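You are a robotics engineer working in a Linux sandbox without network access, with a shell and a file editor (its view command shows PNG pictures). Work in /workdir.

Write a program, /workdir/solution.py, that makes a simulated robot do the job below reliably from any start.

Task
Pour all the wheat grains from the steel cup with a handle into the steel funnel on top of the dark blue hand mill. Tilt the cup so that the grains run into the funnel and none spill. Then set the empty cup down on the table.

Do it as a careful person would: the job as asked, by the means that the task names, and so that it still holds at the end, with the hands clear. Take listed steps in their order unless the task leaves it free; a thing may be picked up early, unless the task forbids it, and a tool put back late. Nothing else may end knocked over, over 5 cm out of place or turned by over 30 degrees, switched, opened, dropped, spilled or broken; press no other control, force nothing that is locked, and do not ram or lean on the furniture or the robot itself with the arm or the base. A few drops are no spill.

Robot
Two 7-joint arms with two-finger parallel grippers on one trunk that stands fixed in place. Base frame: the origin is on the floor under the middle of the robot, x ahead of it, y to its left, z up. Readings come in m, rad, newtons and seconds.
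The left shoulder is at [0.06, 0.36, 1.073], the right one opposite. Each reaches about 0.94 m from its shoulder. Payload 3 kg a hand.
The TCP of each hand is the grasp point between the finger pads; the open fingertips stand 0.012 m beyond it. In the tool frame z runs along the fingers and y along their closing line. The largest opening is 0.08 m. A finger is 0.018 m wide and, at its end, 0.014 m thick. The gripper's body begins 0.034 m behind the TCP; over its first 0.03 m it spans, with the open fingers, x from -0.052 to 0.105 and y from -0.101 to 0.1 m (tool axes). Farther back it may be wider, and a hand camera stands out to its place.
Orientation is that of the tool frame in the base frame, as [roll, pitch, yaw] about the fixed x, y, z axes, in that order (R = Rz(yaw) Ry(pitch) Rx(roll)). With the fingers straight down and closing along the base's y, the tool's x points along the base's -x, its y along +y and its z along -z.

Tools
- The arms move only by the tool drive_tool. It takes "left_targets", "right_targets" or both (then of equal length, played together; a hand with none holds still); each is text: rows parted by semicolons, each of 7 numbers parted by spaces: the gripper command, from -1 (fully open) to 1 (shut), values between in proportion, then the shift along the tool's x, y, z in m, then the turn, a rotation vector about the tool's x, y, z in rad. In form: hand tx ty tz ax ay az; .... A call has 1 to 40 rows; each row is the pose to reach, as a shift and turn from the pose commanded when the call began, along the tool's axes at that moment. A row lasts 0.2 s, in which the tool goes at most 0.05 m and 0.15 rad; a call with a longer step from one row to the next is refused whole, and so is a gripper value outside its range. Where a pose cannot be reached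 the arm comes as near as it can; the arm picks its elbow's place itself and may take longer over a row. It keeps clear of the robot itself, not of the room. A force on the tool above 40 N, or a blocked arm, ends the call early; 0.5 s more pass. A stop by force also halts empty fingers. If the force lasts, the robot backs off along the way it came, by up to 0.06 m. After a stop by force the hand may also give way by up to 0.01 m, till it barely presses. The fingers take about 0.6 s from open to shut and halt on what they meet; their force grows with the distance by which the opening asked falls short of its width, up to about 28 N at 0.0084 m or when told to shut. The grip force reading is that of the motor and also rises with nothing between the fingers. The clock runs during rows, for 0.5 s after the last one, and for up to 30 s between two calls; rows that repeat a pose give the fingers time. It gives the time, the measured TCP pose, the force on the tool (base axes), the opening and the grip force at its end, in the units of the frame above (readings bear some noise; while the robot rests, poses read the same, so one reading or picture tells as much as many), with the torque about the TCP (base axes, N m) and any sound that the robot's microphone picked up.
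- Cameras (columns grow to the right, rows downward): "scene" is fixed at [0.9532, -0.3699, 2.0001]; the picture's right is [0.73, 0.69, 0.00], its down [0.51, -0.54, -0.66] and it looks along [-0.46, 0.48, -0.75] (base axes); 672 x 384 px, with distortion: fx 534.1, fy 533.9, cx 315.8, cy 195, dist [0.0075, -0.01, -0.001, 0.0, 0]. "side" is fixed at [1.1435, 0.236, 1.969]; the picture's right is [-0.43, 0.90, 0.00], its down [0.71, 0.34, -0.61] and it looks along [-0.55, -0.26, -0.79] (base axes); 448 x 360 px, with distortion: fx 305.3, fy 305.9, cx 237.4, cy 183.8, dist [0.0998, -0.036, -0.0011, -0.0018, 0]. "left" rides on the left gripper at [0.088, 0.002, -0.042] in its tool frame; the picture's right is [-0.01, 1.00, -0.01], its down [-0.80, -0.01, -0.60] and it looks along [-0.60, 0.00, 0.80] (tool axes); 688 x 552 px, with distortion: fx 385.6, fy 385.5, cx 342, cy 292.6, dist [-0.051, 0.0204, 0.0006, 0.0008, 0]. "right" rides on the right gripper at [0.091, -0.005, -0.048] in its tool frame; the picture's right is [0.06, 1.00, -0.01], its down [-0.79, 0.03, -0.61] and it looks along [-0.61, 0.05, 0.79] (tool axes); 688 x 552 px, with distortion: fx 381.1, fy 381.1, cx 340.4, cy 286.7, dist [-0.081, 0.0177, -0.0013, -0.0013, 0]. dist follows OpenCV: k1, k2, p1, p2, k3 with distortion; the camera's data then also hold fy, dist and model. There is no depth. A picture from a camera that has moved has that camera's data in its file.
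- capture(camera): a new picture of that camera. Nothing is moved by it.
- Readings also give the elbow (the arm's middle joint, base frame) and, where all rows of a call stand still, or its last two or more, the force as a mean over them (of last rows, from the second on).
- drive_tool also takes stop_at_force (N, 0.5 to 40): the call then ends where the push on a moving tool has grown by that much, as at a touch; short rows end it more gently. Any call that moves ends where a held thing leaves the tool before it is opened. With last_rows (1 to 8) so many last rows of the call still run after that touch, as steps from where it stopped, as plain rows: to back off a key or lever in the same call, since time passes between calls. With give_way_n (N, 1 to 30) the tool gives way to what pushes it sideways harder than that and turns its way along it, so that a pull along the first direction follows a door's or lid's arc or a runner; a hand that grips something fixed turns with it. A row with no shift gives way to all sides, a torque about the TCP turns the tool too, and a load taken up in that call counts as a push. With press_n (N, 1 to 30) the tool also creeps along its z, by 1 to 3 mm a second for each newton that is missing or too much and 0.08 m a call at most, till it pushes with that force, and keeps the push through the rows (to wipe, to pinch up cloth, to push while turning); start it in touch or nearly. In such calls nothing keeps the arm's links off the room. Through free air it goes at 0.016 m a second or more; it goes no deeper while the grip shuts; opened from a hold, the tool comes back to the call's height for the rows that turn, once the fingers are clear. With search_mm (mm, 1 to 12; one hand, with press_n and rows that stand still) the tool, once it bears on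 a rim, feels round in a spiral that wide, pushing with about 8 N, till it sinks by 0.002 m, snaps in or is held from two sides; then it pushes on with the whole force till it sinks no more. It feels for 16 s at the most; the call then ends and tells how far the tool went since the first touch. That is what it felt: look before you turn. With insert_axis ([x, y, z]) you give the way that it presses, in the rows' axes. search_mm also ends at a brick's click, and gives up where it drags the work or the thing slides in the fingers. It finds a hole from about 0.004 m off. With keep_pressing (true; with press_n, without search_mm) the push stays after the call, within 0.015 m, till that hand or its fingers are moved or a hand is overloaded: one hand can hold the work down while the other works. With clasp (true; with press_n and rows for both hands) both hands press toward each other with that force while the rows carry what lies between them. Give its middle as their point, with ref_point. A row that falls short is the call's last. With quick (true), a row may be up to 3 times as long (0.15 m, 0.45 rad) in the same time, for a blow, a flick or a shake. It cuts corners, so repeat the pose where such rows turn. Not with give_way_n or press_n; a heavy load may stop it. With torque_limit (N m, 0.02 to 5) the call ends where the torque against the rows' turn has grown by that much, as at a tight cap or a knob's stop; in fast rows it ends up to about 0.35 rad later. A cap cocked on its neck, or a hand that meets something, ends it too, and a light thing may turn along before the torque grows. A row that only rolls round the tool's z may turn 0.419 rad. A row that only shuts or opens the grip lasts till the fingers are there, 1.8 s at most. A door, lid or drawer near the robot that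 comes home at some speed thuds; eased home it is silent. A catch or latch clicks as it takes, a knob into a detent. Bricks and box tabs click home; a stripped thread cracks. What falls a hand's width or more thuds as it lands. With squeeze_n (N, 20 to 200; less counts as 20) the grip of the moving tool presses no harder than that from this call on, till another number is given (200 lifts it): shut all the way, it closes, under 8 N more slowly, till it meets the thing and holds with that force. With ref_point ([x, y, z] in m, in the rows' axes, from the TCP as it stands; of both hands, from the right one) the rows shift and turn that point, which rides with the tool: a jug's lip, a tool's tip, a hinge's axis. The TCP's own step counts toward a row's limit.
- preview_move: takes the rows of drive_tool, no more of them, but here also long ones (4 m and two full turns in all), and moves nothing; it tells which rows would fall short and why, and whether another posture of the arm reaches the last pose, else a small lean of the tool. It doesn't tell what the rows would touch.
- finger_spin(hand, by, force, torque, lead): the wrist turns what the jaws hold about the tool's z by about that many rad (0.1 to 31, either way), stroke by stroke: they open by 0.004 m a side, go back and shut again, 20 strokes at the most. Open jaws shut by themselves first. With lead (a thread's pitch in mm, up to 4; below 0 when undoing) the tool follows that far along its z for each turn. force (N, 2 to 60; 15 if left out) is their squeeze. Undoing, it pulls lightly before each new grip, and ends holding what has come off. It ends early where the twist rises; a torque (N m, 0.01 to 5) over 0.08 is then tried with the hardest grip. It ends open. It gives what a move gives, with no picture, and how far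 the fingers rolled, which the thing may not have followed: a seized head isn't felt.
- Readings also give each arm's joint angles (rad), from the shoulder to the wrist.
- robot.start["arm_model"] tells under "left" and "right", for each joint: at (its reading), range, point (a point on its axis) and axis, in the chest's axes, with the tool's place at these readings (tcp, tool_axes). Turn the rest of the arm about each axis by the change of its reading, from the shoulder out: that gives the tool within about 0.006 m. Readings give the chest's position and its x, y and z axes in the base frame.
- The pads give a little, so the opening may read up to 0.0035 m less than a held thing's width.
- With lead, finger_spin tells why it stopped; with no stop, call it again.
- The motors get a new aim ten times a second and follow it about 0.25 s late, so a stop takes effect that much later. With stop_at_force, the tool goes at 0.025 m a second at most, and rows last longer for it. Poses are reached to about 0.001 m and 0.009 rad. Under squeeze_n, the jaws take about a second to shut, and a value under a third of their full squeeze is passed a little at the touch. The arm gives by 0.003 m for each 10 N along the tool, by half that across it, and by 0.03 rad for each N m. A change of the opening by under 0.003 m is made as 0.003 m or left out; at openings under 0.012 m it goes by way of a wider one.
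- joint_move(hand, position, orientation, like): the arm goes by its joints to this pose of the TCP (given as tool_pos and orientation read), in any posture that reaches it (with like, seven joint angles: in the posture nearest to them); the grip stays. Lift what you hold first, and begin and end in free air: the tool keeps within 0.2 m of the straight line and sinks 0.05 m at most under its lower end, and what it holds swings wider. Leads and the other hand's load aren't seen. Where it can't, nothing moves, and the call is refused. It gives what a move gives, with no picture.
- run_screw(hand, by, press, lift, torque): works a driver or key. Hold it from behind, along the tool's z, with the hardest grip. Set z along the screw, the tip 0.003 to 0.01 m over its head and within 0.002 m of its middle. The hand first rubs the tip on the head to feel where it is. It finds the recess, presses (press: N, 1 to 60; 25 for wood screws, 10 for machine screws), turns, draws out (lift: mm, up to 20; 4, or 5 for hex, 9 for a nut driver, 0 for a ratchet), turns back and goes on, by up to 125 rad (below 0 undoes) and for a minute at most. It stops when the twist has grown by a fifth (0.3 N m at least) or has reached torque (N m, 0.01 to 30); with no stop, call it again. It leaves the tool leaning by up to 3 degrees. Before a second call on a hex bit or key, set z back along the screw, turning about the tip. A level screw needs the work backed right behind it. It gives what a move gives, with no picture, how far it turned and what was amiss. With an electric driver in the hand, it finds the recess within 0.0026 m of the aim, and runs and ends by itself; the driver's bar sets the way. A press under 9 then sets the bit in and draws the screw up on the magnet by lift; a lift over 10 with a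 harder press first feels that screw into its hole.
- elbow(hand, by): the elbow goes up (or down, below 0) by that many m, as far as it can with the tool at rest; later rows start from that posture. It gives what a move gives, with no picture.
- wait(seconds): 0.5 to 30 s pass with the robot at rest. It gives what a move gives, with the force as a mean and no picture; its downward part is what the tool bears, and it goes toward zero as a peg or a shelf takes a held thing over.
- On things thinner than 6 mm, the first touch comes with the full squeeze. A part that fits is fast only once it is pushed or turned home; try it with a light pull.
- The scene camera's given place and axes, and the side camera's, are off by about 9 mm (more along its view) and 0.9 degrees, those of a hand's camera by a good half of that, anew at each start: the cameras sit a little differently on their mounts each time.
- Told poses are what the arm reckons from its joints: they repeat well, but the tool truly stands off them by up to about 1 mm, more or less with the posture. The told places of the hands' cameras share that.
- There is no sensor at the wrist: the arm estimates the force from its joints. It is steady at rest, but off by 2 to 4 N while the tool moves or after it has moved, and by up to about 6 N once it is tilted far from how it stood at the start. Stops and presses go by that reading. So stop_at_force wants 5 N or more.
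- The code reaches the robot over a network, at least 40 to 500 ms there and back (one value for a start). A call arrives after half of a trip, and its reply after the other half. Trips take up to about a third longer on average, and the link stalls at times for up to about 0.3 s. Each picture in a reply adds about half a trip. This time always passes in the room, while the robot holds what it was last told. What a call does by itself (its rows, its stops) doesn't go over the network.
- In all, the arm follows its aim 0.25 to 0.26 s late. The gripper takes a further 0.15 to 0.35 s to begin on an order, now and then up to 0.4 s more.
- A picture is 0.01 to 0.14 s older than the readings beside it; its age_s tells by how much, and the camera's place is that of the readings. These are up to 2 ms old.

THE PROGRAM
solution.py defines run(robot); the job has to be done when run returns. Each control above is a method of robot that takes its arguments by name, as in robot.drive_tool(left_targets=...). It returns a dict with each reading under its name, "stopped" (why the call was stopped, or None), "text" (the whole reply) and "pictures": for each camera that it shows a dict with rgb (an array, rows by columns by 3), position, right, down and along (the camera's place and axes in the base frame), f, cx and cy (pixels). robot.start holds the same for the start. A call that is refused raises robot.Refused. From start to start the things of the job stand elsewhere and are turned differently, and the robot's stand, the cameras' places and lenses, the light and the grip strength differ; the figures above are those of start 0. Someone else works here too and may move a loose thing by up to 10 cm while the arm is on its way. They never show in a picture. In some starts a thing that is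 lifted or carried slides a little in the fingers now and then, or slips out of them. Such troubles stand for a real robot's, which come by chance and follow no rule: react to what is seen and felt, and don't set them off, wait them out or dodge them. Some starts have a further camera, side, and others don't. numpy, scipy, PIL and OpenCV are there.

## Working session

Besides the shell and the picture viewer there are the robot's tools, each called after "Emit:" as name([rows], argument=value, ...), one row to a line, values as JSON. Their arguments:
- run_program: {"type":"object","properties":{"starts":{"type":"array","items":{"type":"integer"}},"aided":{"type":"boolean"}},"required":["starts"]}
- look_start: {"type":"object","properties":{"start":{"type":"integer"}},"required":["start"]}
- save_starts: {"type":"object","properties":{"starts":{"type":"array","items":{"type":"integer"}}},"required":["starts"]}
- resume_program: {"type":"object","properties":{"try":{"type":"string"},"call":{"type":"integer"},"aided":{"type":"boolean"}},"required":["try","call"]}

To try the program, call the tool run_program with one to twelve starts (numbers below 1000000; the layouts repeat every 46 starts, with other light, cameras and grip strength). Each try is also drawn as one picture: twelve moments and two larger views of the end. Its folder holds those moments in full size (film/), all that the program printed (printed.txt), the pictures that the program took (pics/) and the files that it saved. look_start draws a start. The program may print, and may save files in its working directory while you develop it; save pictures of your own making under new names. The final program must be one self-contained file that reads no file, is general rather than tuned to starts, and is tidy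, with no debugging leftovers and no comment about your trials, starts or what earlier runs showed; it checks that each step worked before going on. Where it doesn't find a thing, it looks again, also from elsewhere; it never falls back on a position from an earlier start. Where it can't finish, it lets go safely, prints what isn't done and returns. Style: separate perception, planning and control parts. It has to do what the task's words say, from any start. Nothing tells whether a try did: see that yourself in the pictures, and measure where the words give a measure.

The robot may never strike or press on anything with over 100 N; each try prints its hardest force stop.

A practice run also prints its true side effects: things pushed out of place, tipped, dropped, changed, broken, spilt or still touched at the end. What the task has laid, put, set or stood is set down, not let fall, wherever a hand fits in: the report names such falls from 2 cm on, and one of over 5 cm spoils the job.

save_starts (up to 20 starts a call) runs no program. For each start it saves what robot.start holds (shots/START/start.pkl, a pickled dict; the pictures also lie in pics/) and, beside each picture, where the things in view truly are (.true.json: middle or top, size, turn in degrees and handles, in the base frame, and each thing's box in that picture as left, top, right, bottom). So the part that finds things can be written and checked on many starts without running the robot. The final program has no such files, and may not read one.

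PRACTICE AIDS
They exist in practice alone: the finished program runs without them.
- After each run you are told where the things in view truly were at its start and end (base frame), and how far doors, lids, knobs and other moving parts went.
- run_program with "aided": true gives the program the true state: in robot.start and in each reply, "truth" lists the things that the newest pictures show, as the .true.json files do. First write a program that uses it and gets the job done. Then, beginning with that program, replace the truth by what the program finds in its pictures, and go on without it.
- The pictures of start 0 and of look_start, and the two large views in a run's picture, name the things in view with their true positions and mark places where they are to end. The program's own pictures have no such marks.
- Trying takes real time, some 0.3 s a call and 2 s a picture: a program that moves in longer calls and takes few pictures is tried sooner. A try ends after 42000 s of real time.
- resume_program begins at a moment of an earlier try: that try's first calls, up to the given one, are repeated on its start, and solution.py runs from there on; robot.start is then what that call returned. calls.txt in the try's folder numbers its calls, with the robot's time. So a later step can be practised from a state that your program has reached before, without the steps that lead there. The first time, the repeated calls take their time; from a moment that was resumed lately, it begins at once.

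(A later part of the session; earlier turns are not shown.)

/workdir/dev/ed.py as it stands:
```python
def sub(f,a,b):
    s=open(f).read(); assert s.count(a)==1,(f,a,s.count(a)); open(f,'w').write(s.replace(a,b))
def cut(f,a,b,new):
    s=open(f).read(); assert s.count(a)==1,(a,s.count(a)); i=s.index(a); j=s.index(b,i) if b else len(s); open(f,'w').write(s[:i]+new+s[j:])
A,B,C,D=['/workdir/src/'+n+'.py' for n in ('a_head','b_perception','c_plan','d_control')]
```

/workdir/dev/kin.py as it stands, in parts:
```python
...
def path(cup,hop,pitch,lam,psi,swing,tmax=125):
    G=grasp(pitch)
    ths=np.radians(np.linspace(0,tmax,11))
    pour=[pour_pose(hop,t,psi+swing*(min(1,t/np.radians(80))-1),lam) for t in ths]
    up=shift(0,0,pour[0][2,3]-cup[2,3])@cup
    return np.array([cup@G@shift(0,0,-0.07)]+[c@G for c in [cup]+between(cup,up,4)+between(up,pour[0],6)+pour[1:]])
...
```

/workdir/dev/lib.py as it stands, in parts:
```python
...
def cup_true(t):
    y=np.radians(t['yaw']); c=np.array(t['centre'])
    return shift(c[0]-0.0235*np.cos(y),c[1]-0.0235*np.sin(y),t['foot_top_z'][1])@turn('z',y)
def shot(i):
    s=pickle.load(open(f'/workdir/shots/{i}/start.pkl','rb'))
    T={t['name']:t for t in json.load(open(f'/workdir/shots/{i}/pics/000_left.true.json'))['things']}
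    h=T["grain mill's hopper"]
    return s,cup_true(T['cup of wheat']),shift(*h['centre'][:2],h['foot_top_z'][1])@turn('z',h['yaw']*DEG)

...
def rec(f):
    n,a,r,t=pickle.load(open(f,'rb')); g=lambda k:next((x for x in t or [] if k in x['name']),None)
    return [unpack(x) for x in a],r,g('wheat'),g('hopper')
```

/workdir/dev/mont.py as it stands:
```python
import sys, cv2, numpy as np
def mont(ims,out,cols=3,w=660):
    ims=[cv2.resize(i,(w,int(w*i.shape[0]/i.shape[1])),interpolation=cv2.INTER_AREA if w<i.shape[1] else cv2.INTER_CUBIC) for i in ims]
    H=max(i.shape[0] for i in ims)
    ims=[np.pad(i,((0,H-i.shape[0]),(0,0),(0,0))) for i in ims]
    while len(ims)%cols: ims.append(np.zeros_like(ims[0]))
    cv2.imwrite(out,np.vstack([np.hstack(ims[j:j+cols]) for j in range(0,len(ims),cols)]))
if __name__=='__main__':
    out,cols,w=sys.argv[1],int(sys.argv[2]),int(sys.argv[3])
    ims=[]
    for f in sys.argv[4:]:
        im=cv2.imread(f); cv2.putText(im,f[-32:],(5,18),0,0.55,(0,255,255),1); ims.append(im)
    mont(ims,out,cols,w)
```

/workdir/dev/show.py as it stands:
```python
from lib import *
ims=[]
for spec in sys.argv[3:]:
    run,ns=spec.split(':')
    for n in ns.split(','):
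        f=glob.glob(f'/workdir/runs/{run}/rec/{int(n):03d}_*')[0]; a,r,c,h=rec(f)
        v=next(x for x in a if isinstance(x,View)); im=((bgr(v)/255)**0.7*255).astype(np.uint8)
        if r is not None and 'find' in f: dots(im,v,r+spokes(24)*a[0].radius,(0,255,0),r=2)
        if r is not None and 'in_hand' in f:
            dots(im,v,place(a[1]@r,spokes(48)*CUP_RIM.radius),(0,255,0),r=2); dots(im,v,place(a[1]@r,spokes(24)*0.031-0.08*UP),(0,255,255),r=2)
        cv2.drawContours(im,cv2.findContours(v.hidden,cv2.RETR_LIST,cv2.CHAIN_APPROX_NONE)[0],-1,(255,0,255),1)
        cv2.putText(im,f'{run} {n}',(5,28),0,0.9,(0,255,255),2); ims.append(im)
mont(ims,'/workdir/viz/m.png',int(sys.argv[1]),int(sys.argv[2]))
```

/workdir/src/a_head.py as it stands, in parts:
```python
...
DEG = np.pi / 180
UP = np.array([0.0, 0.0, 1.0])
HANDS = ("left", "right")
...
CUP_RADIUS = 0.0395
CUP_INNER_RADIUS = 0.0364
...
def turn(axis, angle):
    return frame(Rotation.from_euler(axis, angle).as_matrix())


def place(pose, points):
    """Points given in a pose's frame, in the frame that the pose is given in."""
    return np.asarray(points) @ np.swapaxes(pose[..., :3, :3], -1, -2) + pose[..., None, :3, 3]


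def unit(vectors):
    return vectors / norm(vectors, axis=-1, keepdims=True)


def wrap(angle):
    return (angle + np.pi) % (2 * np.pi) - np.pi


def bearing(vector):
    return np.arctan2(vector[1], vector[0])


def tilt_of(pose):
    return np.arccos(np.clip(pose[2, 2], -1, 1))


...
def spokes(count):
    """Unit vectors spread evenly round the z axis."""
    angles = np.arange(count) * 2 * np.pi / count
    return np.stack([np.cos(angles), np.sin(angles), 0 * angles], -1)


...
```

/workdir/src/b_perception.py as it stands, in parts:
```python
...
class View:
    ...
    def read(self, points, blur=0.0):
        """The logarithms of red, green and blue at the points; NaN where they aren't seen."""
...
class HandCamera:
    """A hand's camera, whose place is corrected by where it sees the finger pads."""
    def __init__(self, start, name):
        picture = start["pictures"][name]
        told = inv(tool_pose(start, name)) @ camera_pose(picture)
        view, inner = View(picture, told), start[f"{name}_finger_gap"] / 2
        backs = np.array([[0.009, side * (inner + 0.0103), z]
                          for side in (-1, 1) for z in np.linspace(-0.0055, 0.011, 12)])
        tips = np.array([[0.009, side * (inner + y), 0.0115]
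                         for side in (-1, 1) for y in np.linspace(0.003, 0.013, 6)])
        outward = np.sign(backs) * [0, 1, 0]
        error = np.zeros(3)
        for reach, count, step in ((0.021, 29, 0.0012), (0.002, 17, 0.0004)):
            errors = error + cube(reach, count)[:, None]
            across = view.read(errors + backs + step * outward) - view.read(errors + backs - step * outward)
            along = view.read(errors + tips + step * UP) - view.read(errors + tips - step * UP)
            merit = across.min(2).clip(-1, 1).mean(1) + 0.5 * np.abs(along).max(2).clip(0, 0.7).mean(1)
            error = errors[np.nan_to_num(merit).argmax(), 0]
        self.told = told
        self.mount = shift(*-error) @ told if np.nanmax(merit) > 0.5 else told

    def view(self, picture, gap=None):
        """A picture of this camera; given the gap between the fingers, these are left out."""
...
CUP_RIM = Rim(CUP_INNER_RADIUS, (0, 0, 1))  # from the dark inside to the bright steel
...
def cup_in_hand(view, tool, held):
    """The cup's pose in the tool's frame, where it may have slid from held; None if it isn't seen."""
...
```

View /workdir/runs/012_start33/film.png

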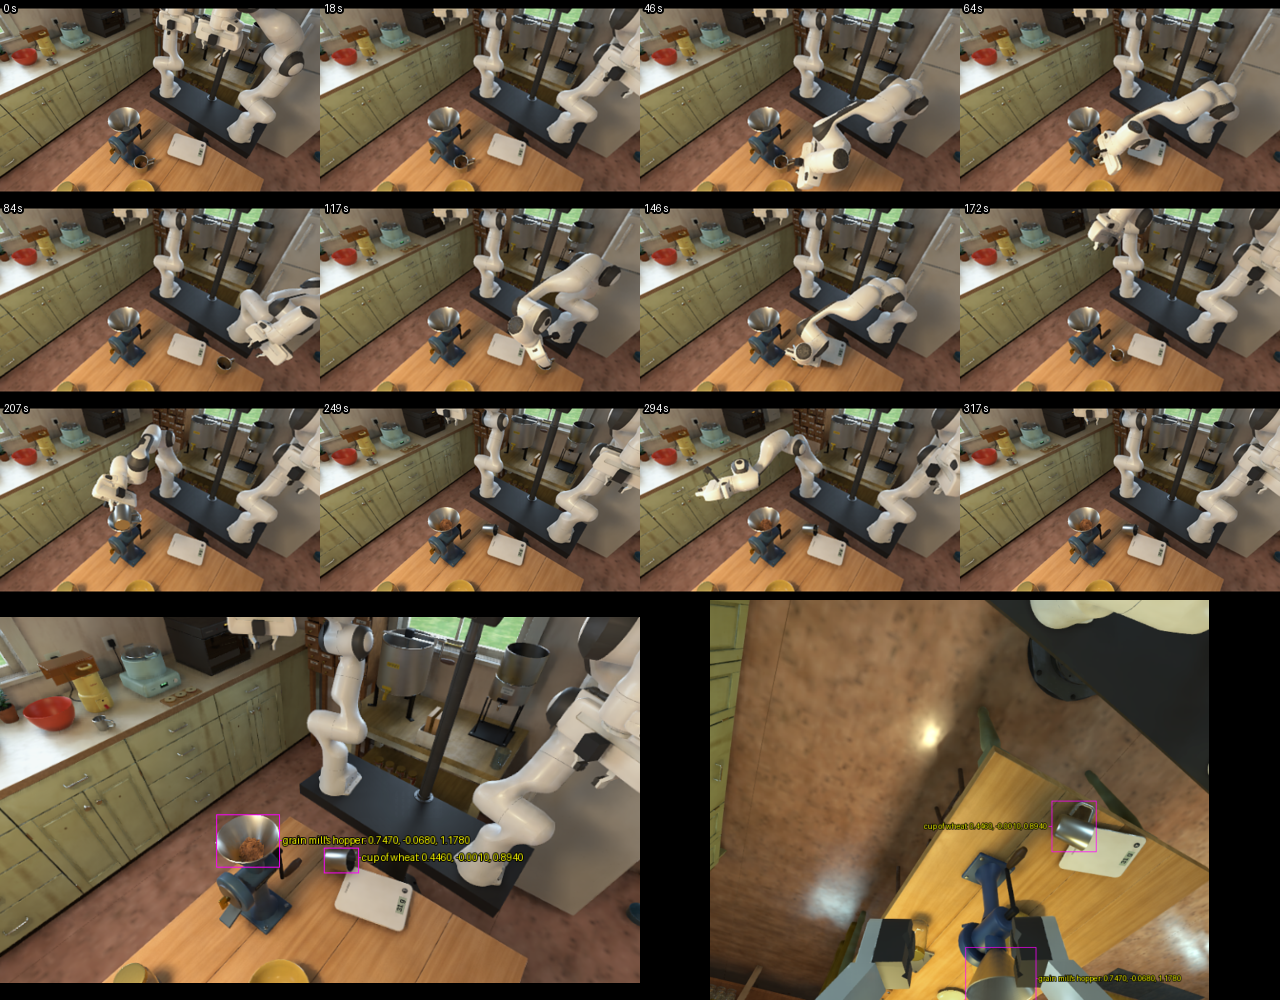

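```bash
cd /workdir && cat > dev/digest.py <<'EOF'
import sys,glob,re,numpy as np
for d in sorted(sum((glob.glob(f'/workdir/runs/{r}_start*') for r in sys.argv[1:]),[]),key=lambda d:(d.split('/')[-1][:3],int(d.split('start')[-1]))):
    print('==',d.split('/')[-1],open(d+'/printed.txt').read().replace('The wheat is in the funnel and the empty cup stands on the table.','OK').replace('\n',' '),end='')
    gap=0; room=9; last=None
    for l in open(d+'/log.txt'):
        m=re.search(r'gap ([\d.]+)',l); gap=float(m.group(1)) if m else gap
        m=re.search(r'room (-?[\d.]+)',l); room=min(room,float(m.group(1))) if m else room
        if 'funnel err' in l: print(' F'+l.split('funnel err')[1].strip(),end='')
        if 'find NONE' in l: print(' find:NONE#'+l.split()[2],end='')
        if 'cup_pose' in l:
            m=re.search(r'yaw (\S+) true (\S+)',l)
            if not m: print(' yaw:NONE#'+l.split()[2],end='')
            elif m.group(2)!='None':
                e=(float(m.group(1))-float(m.group(2))+180)%360-180
                if abs(e)>2: print(' yawerr %d#%s'%(e,l.split()[2]),end='')
        if 'PLAN' in l: print('\n  ',l[12:].strip().replace('spot None','POUR'),'::',end=''); last=None
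        if 'cup_in_hand' in l:
            m=re.search(r'tilt (\S+) true (\S+).*pos \[(.*)\]',l)
            if gap!=last: print(' g%.1f'%(gap*1000),end=''); last=gap
            if not m: print(' NONE#'+l.split()[2],end='')
            else:
                e=0 if m.group(2)=='None' else float(m.group(1))-float(m.group(2))
                print(' %d%s'%(-float(m.group(3).split()[2]),'(%+d°#%s)'%(e,l.split()[2]) if abs(e)>3 else ''),end='')
        if 'REFUSED' in l: print(' REFUSED',l[20:110].strip(),end='')
        if "'stopped'" in l and 'as much as was asked' not in l: print(' STOP',l.split("'stopped':")[1][:90],end='')
        if 'sound' in l: print(' SOUND',l.split("sound")[1][:50].strip(),end='')
    print('\n   min room',room)
EOF
python3 dev/digest.py 012
```

```text
== 012_start0 OK  F[ 1.6 -0.7  0.6]
   left ease 1.00 cost 0.38 side -1 pitch 67 ang 200 spot [0.748 0.052 0.95 ] :: g4.1 20 g3.8 22 22 g2.9 14 14
   right ease 1.00 cost 0.14 side -1 pitch 60 ang 200 POUR :: g3.8 19(+3°#19) g2.9 8 11 8 7 8 7 10 7 8
   min room 0.018
== 012_start3 OK  F[1.9 1.1 1.2]
   left ease 1.00 cost 0.38 side 1 pitch 67 ang 164 spot [0.468 0.168 0.951] :: g4.4 22 g3.1 13 13 NONE#11 NONE#12 yaw:NONE#16
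   right ease 1.00 cost 0.12 side -1 pitch 60 ang 200 POUR :: g4.8 17 g3.1 2 3 2 2 2 1 g2.7 3 -3 -2
   min room 0.016
== 012_start4 OK  F[ 0.  -0.8  1.6]
   left ease 1.00 cost 0.39 side -1 pitch 67 ang 200 spot [ 0.78  -0.004  0.937] :: g3.5 20 g3.2 21 20 24(+4°#11) 20
   right ease 0.98 cost 0.13 side -1 pitch 60 ang 200 POUR :: g4.4 17 17 17 18 17 NONE#24 g4.1 15 17 18 17
   min room 0.016
== 012_start5 OK  F[-1.1 -1.5  1.1]
   left ease 0.98 cost 0.36 side -1 pitch 67 ang 200 spot [ 0.484 -0.104  0.947] :: g3.8 21 23 23 22 21
   right ease 1.00 cost 0.12 side -1 pitch 60 ang 200 POUR :: g3.5 17 17 g3.2 21 17 16 14 g3.0 8(-7°#25) 16(+3°#26) 12 11
   min room 0.016
== 012_start10 OK  F[ 6.3 -1.3  1. ]
   left ease 0.82 cost 0.55 side -1 pitch 54 ang 236 spot [ 0.648 -0.02   0.944] :: g5.1 13 13 13 13 NONE#12
   right ease 1.00 cost 0.18 side -1 pitch 54 ang 200 POUR :: g5.3 14 14 14 g5.5 14 g5.3 14 14 14 13 14 13 yawerr -3#32
   min room 0.017
== 012_start11 OK  F[-1.6  0.6  3. ]
   right ease 1.00 cost 0.17 side -1 pitch 67 ang 200 POUR :: g3.7 22 g3.4 NONE#9 NONE#10 g3.1 NONE#11 21 21 22 23 NONE#16 NONE#17
   min room 0.018
== 012_start20 OK  F[ 1.4  1.5 -1. ]
   left ease 1.00 cost 0.37 side 1 pitch 79 ang 128 spot [0.652 0.116 0.942] :: g2.9 31 30 30 30 30
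   right ease 1.00 cost 0.13 side -1 pitch 60 ang 200 POUR :: g3.8 17 17 17 18 19(+3°#23) 17 g3.6 23(+6°#25) 17 16 16
   min room 0.016
== 012_start22 OK  F[ 4.4 -1.   1.9]
   right ease 1.00 cost 0.40 side -1 pitch 60 ang 56 POUR :: g4.6 16 16 17 17 17 17 g4.3 17 NONE#15 g4.1 16 16
   min room 0.018
== 012_start24 OK  F[ 0.5 -0.6 -0.4]
   left ease 1.00 cost 0.36 side 1 pitch 79 ang 128 spot [0.4   0.024 0.943] :: g2.9 NONE#8 NONE#9 28 28 27
   right ease 1.00 cost 0.11 side -1 pitch 60 ang 200 POUR :: g4.8 18 g4.5 18 g3.2 NONE#21 17 17 17 16 g2.9 18 17 16
   min room 0.018
== 012_start29 OK  F[ 1.8 -3.8  1.8]
   left ease 1.00 cost 0.33 side 1 pitch 67 ang 128 spot [0.692 0.092 0.956] :: g3.3 22 21 21 21 22 yawerr -3#16
   right ease 1.00 cost 0.12 side -1 pitch 60 ang 200 POUR :: g4.8 17 17 23(+6°#21) 17 17 17 16 NONE#26 17(+3°#27) 16(-3°#28)
   min room 0.017
== 012_start31 OK  F[-0.6 -0.4  0.3]
   left ease 1.00 cost 0.38 side 1 pitch 67 ang 164 spot [0.44  0.32  0.951] :: g3.0 24(+4°#8) g2.9 23(+3°#9) 23(+4°#10) 22 22
   right ease 1.00 cost 0.13 side -1 pitch 60 ang 200 POUR :: g4.0 18 17 g3.8 20 g4.0 17 17 18 g3.8 17 g3.7 19 18 17
   min room 0.017
== 012_start33 Not done: the cup was not found standing on the table. The cup has been poured.  F[2.5 1.8 0.8] yawerr 147#5
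   left ease 0.31 cost 0.54 side -1 pitch 54 ang 128 spot [0.464 0.388 0.946] :: g3.8 14 14 14 g3.2 12 10
   left ease 1.00 cost 0.86 side 1 pitch 67 ang 128 spot [0.672 0.076 0.946] :: g4.2 23 22 21 g2.9 20 20
   right ease 0.84 cost 0.10 side -1 pitch 60 ang 200 POUR :: g5.0 18 g4.0 9 9 g2.9 9 8 8 6 7 STOP  'stopped in row 12 (right hand): the held thing left the tool; the commanded pose is now  find:NONE#40 find:NONE#41 find:NONE#42 find:NONE#45 find:NONE#46 find:NONE#47 find:NONE#48 find:NONE#49 find:NONE#50 find:NONE#53 find:NONE#54 find:NONE#55
   min room 0.017
```

```bash
cd /workdir && cat > /tmp/t.py <<'EOF'
import sys; sys.path.insert(0,'/workdir/dev')
from lib import *
import re
np.set_printoptions(precision=1,suppress=True,linewidth=200)
for d in sorted(glob.glob(f'/workdir/runs/{sys.argv[1]}_*')):
    fs=sorted(glob.glob(d+'/rec/*')); L=open(d+'/log.txt').read().split('\n')
    for f,g in zip(fs,fs[1:]):
        if 'find' in f and 'in_hand' in g:
            a,r,c,h=rec(f); a2,r2,c2,_=rec(g); tool=a2[1]; n=int(g.split('/')[-1][:3])
            gap=[re.search(r'gap (\S+)',L[i-1]).group(1) for i,l in enumerate(L) if f'SEE {n} ' in l][0]
            plan_b=bearing(inv(a2[2])[:3,3]); side=np.sign(np.cross(inv(a2[2])[:3,3],inv(a2[2])[:3,2])[2])
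            fw=unit(tool[:3,2]*[1,1,0]); out=np.cross(fw,UP)*side; W=np.array([fw,out,UP])
            P=tool@a2[2]
            print(d[-8:],'side %2d'%side,'gap',gap,'true-plan (fwd,out,up)',W@(cup_true(c)[:3,3]-P[:3,3])*1000,'yaw %.1f'%(side*wrap(c['yaw']*DEG-bearing(P[:3,0]))/DEG),'| moved at closing',W@(cup_true(c2)[:3,3]-cup_true(c)[:3,3])*1000,'yaw %.0f'%(side*(c2['yaw']-c['yaw'])),'| seen-true',None if r2 is None else W@((tool@r2)[:3,3]-cup_true(c2)[:3,3])*1000)
EOF
python3 /tmp/t.py 012; python3 dev/show.py 4 480 012_start33:4 012_start3:15,11 012_start4:11,24 012_start5:25 012_start11:9,16 012_start20:25,8 012_start24:8 012_start29:21
```

```text
2_start0 side -1 gap 0.0041 true-plan (fwd,out,up) [-2.3 -0.9 -1.7] yaw 0.1 | moved at closing [3.3 0.6 0. ] yaw -4 | seen-true [1.4 0.7 0. ]
2_start0 side -1 gap 0.0038 true-plan (fwd,out,up) [-2.  -0.7 -2. ] yaw 0.8 | moved at closing [3.4 0.9 0. ] yaw -4 | seen-true [1.6 0.7 3.3]
_start10 side -1 gap 0.0051 true-plan (fwd,out,up) [-2.4 -1.  -0.7] yaw -2.0 | moved at closing [3.8 1.1 0. ] yaw -6 | seen-true [2.2 0.8 0.1]
_start10 side -1 gap 0.0053 true-plan (fwd,out,up) [-3.3 -2.  -1.2] yaw -1.9 | moved at closing [5.3 0.8 0. ] yaw -6 | seen-true [2.1 1.7 0.9]
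_start11 side -1 gap 0.0037 true-plan (fwd,out,up) [-0.7 -0.3 -2.4] yaw -0.1 | moved at closing [ 1.4 -0.   1. ] yaw -2 | seen-true [1.6 0.9 1.8]
_start20 side  1 gap 0.0029 true-plan (fwd,out,up) [-1.8 -1.8  0.9] yaw 1.0 | moved at closing [1.1 0.3 0. ] yaw -1 | seen-true [2.9 3.  2. ]
_start20 side -1 gap 0.0038 true-plan (fwd,out,up) [-1.5 -0.3  1.2] yaw 1.0 | moved at closing [3. 1. 0.] yaw -5 | seen-true [ 1.7 -0.2 -1.4]
_start22 side -1 gap 0.0046 true-plan (fwd,out,up) [-3.1 -1.5 -2.4] yaw 0.1 | moved at closing [5. 1. 0.] yaw -6 | seen-true [0.9 0.9 2.5]
_start24 side  1 gap 0.0029 true-plan (fwd,out,up) [-1.2 -2.   0.6] yaw 1.8 | moved at closing [1.1 1.1 0. ] yaw -2 | seen-true None
_start24 side -1 gap 0.0048 true-plan (fwd,out,up) [-2.7 -0.2 -0.4] yaw -2.0 | moved at closing [3.8 0.1 0. ] yaw -4 | seen-true [2.3 0.6 0.7]
_start29 side  1 gap 0.0033 true-plan (fwd,out,up) [-2.9 -0.3 -0.7] yaw 1.9 | moved at closing [3.3 0.6 0. ] yaw -4 | seen-true [1.8 0.4 1.1]
_start29 side -1 gap 0.0048 true-plan (fwd,out,up) [-2.2  0.3 -1.2] yaw -3.0 | moved at closing [ 3.3 -0.3  0. ] yaw -4 | seen-true [1.9 0.4 1.5]
2_start3 side  1 gap 0.0044 true-plan (fwd,out,up) [-2.7 -1.  -0.7] yaw -1.1 | moved at closing [3.4 0.8 1. ] yaw -4 | seen-true [2.2 0.2 0.7]
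2_start3 side -1 gap 0.0048 true-plan (fwd,out,up) [-2.9 -1.3 -2.2] yaw -0.7 | moved at closing [3.6 1.1 1. ] yaw -5 | seen-true [2.6 0.8 0.4]
_start31 side  1 gap 0.003 true-plan (fwd,out,up) [-0.9 -1.  -0.2] yaw 2.0 | moved at closing [0.8 0.2 1. ] yaw -3 | seen-true [3.4 1.7 1. ]
_start31 side -1 gap 0.004 true-plan (fwd,out,up) [-0.2 -0.6 -0.9] yaw -0.1 | moved at closing [1.5 0.8 1. ] yaw -4 | seen-true [2.3 0.9 1.2]
_start33 side -1 gap 0.0038 true-plan (fwd,out,up) [-2.2  0.3 -1. ] yaw 147.2 | moved at closing [3.6 0.2 0. ] yaw -6 | seen-true [2.1 0.2 1.1]
_start33 side  1 gap 0.0042 true-plan (fwd,out,up) [-2.6 -0.7 -0.4] yaw -1.0 | moved at closing [3.  0.5 1. ] yaw -4 | seen-true [2.8 0.8 0.3]
_start33 side -1 gap 0.005 true-plan (fwd,out,up) [-2.8 -2.1 -0.6] yaw -1.8 | moved at closing [4.5 1.7 1. ] yaw -6 | seen-true [ 2.3  0.5 -0.3]
2_start4 side -1 gap 0.0035 true-plan (fwd,out,up) [-1.8 -1.4 -0.1] yaw 0.0 | moved at closing [2.1 0.5 0. ] yaw -2 | seen-true [ 2.6  1.4 -1.5]
2_start4 side -1 gap 0.0044 true-plan (fwd,out,up) [-1.4 -0.  -0.6] yaw -0.0 | moved at closing [ 2.4 -0.1  0. ] yaw -5 | seen-true [2.6 1.1 0.7]
2_start5 side -1 gap 0.0038 true-plan (fwd,out,up) [-0.9 -0.4 -0.4] yaw -0.8 | moved at closing [1.  0.6 0. ] yaw -3 | seen-true [ 2.3 -0.2 -0.8]
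2_start5 side -1 gap 0.0035 true-plan (fwd,out,up) [-1.   0.3 -2.3] yaw 1.2 | moved at closing [ 1.9 -0.7  0. ] yaw -4 | seen-true [1.5 0.7 2.1]
```

View /workdir/viz/m.png

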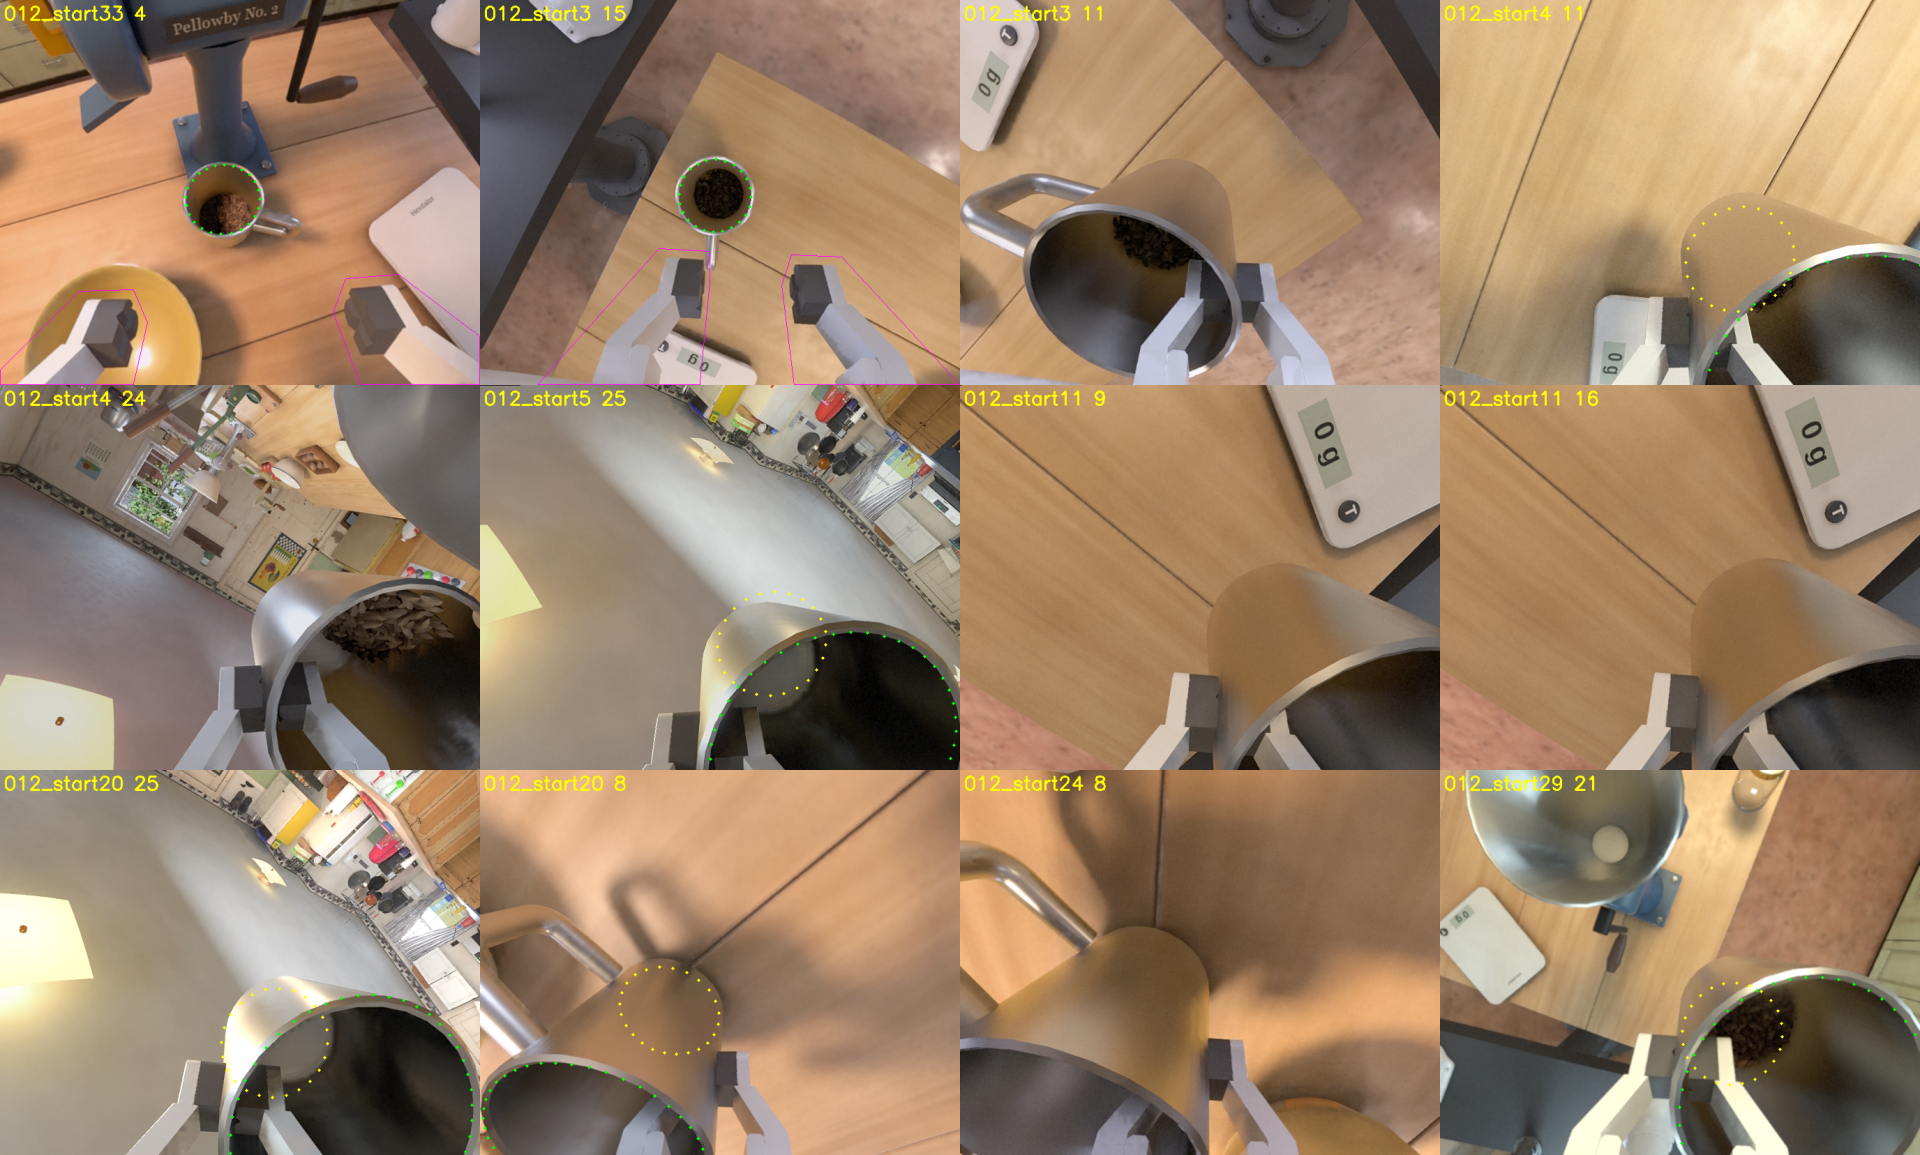

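```bash
cd /workdir && cat > /tmp/t2.py <<'EOF'
import sys; sys.path.insert(0,'/workdir/dev')
from lib import *
import collections
np.set_printoptions(precision=1,suppress=True,linewidth=200)
D=collections.defaultdict(list)
M=np.array([[0,1,0],[-.8,0,-.6],[-.6,0,.8]]).T
for d in sorted(glob.glob(f'/workdir/runs/{sys.argv[1]}_*')):
    fs=sorted(glob.glob(d+'/rec/*'))
    for f,g in zip(fs,fs[1:]):
        if 'find' in f:
            a,r,c,h=rec(f)
            if r is None: continue
            if a[0].radius>0.05: k='funnel'; e=r-[*h['centre'][:2],h['foot_top_z'][1]]
            else: k='standoff' if 'in_hand' in g else 'top' if 'cup_pose' in g else 'hover'; e=r-cup_true(c)[:3,3]
            D[k].append(M@a[1].pose[:3,:3].T@e*1000)
for k,v in D.items(): print(k,len(v),np.mean(v,0),np.std(v,0))
E=[]
for i in range(34):
    s,_,_=shot(i)
    for n in HANDS: c=HandCamera(s,n); E.append((c.mount-c.told)[:3,3]*1000)
print('mount - told',np.mean(E,0),np.std(E,0))
EOF
python3 /tmp/t2.py 012
```

```text
funnel 12 [ 2.  -0.2  0.3] [1.9 1.3 1.3]
top 35 [1.6 0.1 1.3] [1.7 1.  1. ]
hover 23 [ 2.  -0.1  0.9] [1.7 1.2 1.3]
standoff 23 [ 2.1 -0.1  0.3] [0.8 0.7 0.9]
mount - told [ 1.3 -0.9 -0. ] [4.9 2.6 5.9]
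```

```bash
cd /workdir/dev && python3 - <<'EOF'
from ed import *
sub(B,"[[0.009, side * (inner + 0.0103), z]","[[0.007, side * (inner + 0.0103), z]")
sub(B,"[[0.009, side * (inner + y), 0.0115]","[[0.007, side * (inner + y), 0.0112]")
EOF
cat > t_hand.py <<'EOF'
from lib import *
np.set_printoptions(precision=1,suppress=True,linewidth=200)
def holds(runs):
    for d in sorted(sum((glob.glob(f'/workdir/runs/{r}*') for r in runs),[])):
        H=[]
        for f in sorted(glob.glob(d+'/rec/*'))+['end']:
            if 'in_hand' in f:
                a,r,c,h=rec(f)
                if int(d.split('/')[-1][:3])<=12:
                    dv=a[1][:3,:3]@[-0.002,0,-0.0003]; a[0].pose[:3,3]+=dv; a[0].eye=a[0].pose[:3,3]
                if c: H.append((d.split('/')[-1]+':'+f.split('/')[-1][:3],a,c))
            elif H: yield H; H=[]
def evaluate(HS,fn,verbose=True):
    E=[]; none=0; t0=time.time()
    for H in HS:
        held=H[0][1][2]; line=''
        for k,(tag,a,c) in enumerate(H):
            n=fn(a[0],a[1],held)
            if n is None: none+=1; line+=' NONE#'+tag[-2:]; continue
            held=n; e=tilt_of(a[1]@n)/DEG-c['tilt']; ce=(place(a[1]@n,[[0.0235,0,-0.0425]])[0]-c['centre'])*1000
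            E.append((abs(e),norm(ce))); line+=' %d'%round(-inv(n)[2,3]*1000)+('(%+d°#%s)'%(e,tag[-2:]) if abs(e)>3 else '')
        if verbose: print(H[0][0],line)
    print('none',none,'tilt',np.percentile(np.array(E)[:,0],[50,90,98,100]),'centre',np.percentile(np.array(E)[:,1],[50,90,98,100]),'%.2fs each'%((time.time()-t0)/(len(E)+none)))
if __name__=='__main__': evaluate(holds(sys.argv[1:]),cup_in_hand)
EOF
python3 t_hand.py 012 009
cat > /tmp/t.py <<'EOF'
import sys; sys.path.insert(0,'/workdir/dev')
from t_hand import *
ims=[]
HS=list(holds(['012']))
rng=np.random.default_rng(0)
for H in HS:
    for k in rng.choice(len(H),1)if len(H)<6 else (4,5):
        tag,a,c=H[k]; n=cup_in_hand(a[0],a[1],H[0][1][2]); n=a[2] if n is None else n
        radii=CUP_RIM.radius+np.linspace(-0.006,0.008,57)
        t=a[0].read(place(a[1]@n@turn('z',bearing(inv(n)[:3,3])+np.pi),spokes(640)[:,None]*radii[:,None]))
        im=((np.nan_to_num(t,nan=2.3)-2.3)/3.3*255).clip(0,255).astype(np.uint8).transpose(1,0,2)[::-1,:,::-1].copy()
        im[32,::8]=(0,255,0); cv2.putText(im,tag,(2,54),0,0.4,(0,255,255),1); ims.append(im)
mont(ims,'/workdir/viz/m.png',3,640)
EOF
python3 /tmp/t.py
```

```text
009_start1:010  14
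009_start1:017  13 14 14 15 16(-4°#21)
009_start1:028  14 0 NONE#30 -2 -6 -3 -2 -9 -6 -2
009_start2:008  13 13 12 12 13 14 12 12 13 13
012_start0:008  20 22 21 14 14
012_start0:019  18(+3°#19) 8 11 8 7 8 7 10 7 8
012_start10:008  13 13 13 13 13
012_start10:019  13 13 13 14 14 14 13 12 13 13
012_start11:008  22 NONE#09 NONE#10 NONE#11 21 20 22 22 NONE#16 NONE#17
012_start20:008  29 30 31 30 30
012_start20:019  17 17 17 18 17 17 23(+7°#25) 16 15 16
012_start22:008  16 16 17 17 17 17 16 NONE#15 16 16
012_start24:008  NONE#08 NONE#09 NONE#10 28 28
012_start24:019  17 17 19 17 18 17 16 NONE#26 17 16
012_start29:008  22 21 21 21 21
012_start29:019  17 17 22(+6°#21) 17 17 16 16 NONE#26 16 16(-3°#28)
012_start3:008  22 13 13 NONE#11 NONE#12
012_start3:021  16 2 3 2 2 2 0 1 -4 -3
012_start31:008  24(+4°#08) 23(+3°#09) 23(+4°#10) 22 22
012_start31:019  17 17 20 17 17 17 17 18 17 17
012_start33:008  14 14 14 12 10
012_start33:019  23 23 21 20 20
012_start33:030  17 9 9 8 8 8 6 7
012_start4:008  20 21 20 23(+3°#11) 23(-4°#12)
012_start4:019  17 17 17 17 17 14(-3°#24) NONE#25 17 18(+4°#27) 17
012_start5:008  21 23 23 22 21
012_start5:019  17 17 21 17 15 13 10(-5°#25) 19(+10°#26) 11 12
none 15 tilt [ 0.7  2.2  4.8 10.5] centre [ 2.5  4.8 44.7 45.8] 0.11s each
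```

View /workdir/viz/m.png

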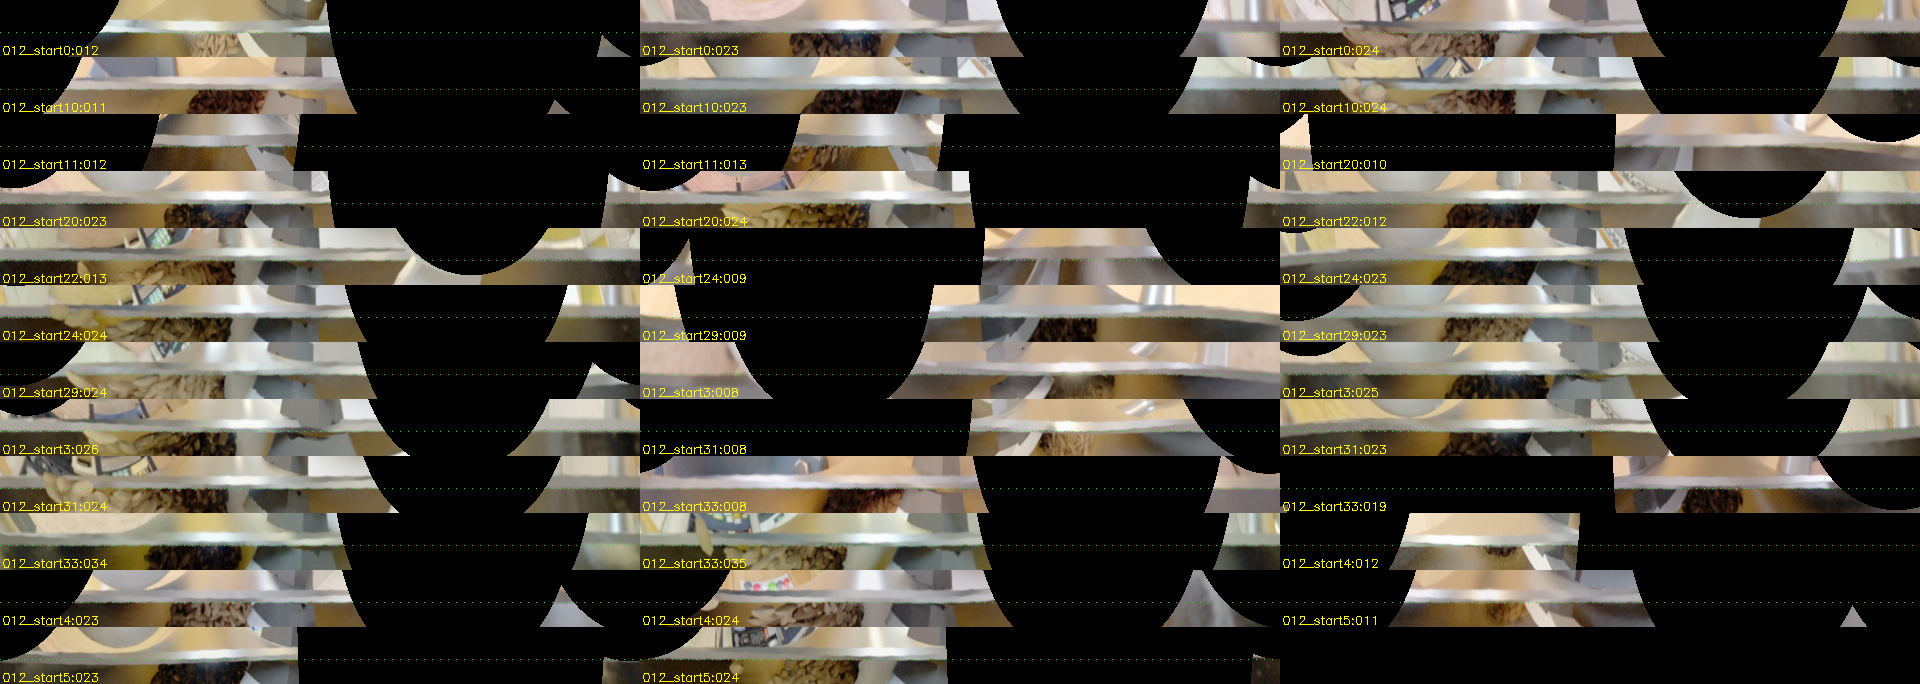

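```bash
cd /workdir/dev && cat > /tmp/t.py <<'EOF'
import sys; sys.path.insert(0,'/workdir/dev')
from t_hand import *
HS=[H for H in holds(['012']) if H[0][0]!='012_start33:008']
def make(pw,ow,sc,lean=3,count=700,ys=0.001):
  def cup_in_hand(view, tool, held):
    leeway = np.array([0.005, ys, 0.008, lean * DEG, 9 * DEG])
    rng = np.random.default_rng(0)
    mean, spread = np.zeros(5), np.diag(leeway ** 2)
    tangent = np.cross(held[:3, 2], [0, 1, 0])
    for step in np.geomspace(0.0015, 0.0006, 6):
        slides = rng.multivariate_normal(mean, spread, count)
        poses = np.tile(np.eye(4), (count, 1, 1))
        poses[:, :3, 3] = slides[:, :3]
        poses[:, :3, :3] = Rotation.from_rotvec(slides[:, 3:] @ [tangent, [0, 1, 0]]).as_matrix()
        radii = np.add.outer([CUP_INNER_RADIUS, CUP_RADIUS], [-step, step]).ravel()
        tones = view.read(place(tool @ poses @ held, (radii[:, None, None] * spokes(60)).reshape(-1, 3)), blur=step / 2).reshape(count, 4, 60, 3)
        inner = np.tanh((tones[:, 1, :, 2] - tones[:, 0, :, 2]) / sc)
        outer = np.tanh(np.abs(tones[:, 3] - tones[:, 2]).max(-1) / sc)
        edges = inner + ow * outer
        merit = np.nan_to_num(edges, nan=0.8).mean(1) - pw * norm(slides / leeway, axis=1)
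        best = np.argsort(-merit)[:count//20]
        mean, spread = slides[best[:5]].mean(0), 1.5 * np.cov(slides[best].T)
    Q.append(np.nanmean(edges[best[0]]))
    return poses[best[0]] @ held
  return cup_in_hand
for args in eval(sys.argv[1]):
    Q=[]; print(args); evaluate(HS,make(*args),len(sys.argv)>2); print(np.percentile(Q,[0,2,10,50])*100)
EOF
export OMP_NUM_THREADS=1 OPENBLAS_NUM_THREADS=1; python3 /tmp/t.py "[(0.02,0.6,0.4)]" v > /tmp/a.txt & python3 /tmp/t.py "[(0.05,0.6,0.4)]" > /tmp/b.txt; wait; cat /tmp/a.txt /tmp/b.txt
```

```text
(0.02, 0.6, 0.4)
012_start0:008  18 21 22 16 13
012_start0:019  17 8 8 8 9 9 7 7 7 7
012_start10:008  12 11 11 11 12
012_start10:019  12 12 13 12 13 12 12 12 12 12
012_start11:008  22 22 22 20 21 17 17 17(+4°#15) 17(+5°#16) 17(+5°#17)
012_start20:008  29 29 30 29 29
012_start20:019  17 16 16 17 17 17 16 16 15 16
012_start22:008  16(+3°#08) 16 16 17 17 17 17 17 16 16
012_start24:008  29 28 28 30 29
012_start24:019  18 17 16 16 16 17 16 16 16 17
012_start29:008  23(+3°#08) 21 21 20 21
012_start29:019  17 17 17 17 16 15 15 17 16 16
012_start3:008  23 14 14 14 14
012_start3:021  16 3 3 0 1 1 0 2 -2 -2
012_start31:008  21 20 20 20 20
012_start31:019  17 17 18 17 16 17 17 17 17 17
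012_start33:019  22 22 22 22 22
012_start33:030  17 8 8 9 8 8 7 7
012_start4:008  20 19 19 20 20
012_start4:019  17 17 17 17 16 17 16 17 17 16
012_start5:008  22 22 22 22 22
012_start5:019  16 15 17 14 14 13(-3°#24) 13(-3°#25) 13 14 12
none 0 tilt [0.6 2.2 3.3 5.5] centre [2.1 3.9 5.7 7. ] 0.14s each
[109.8 113.1 126.  139.7]
(0.05, 0.6, 0.4)
none 0 tilt [0.6 1.6 2.5 3.5] centre [2.  3.5 4.3 5.1] 0.14s each
[110.1 113.2 126.6 139.5]
```

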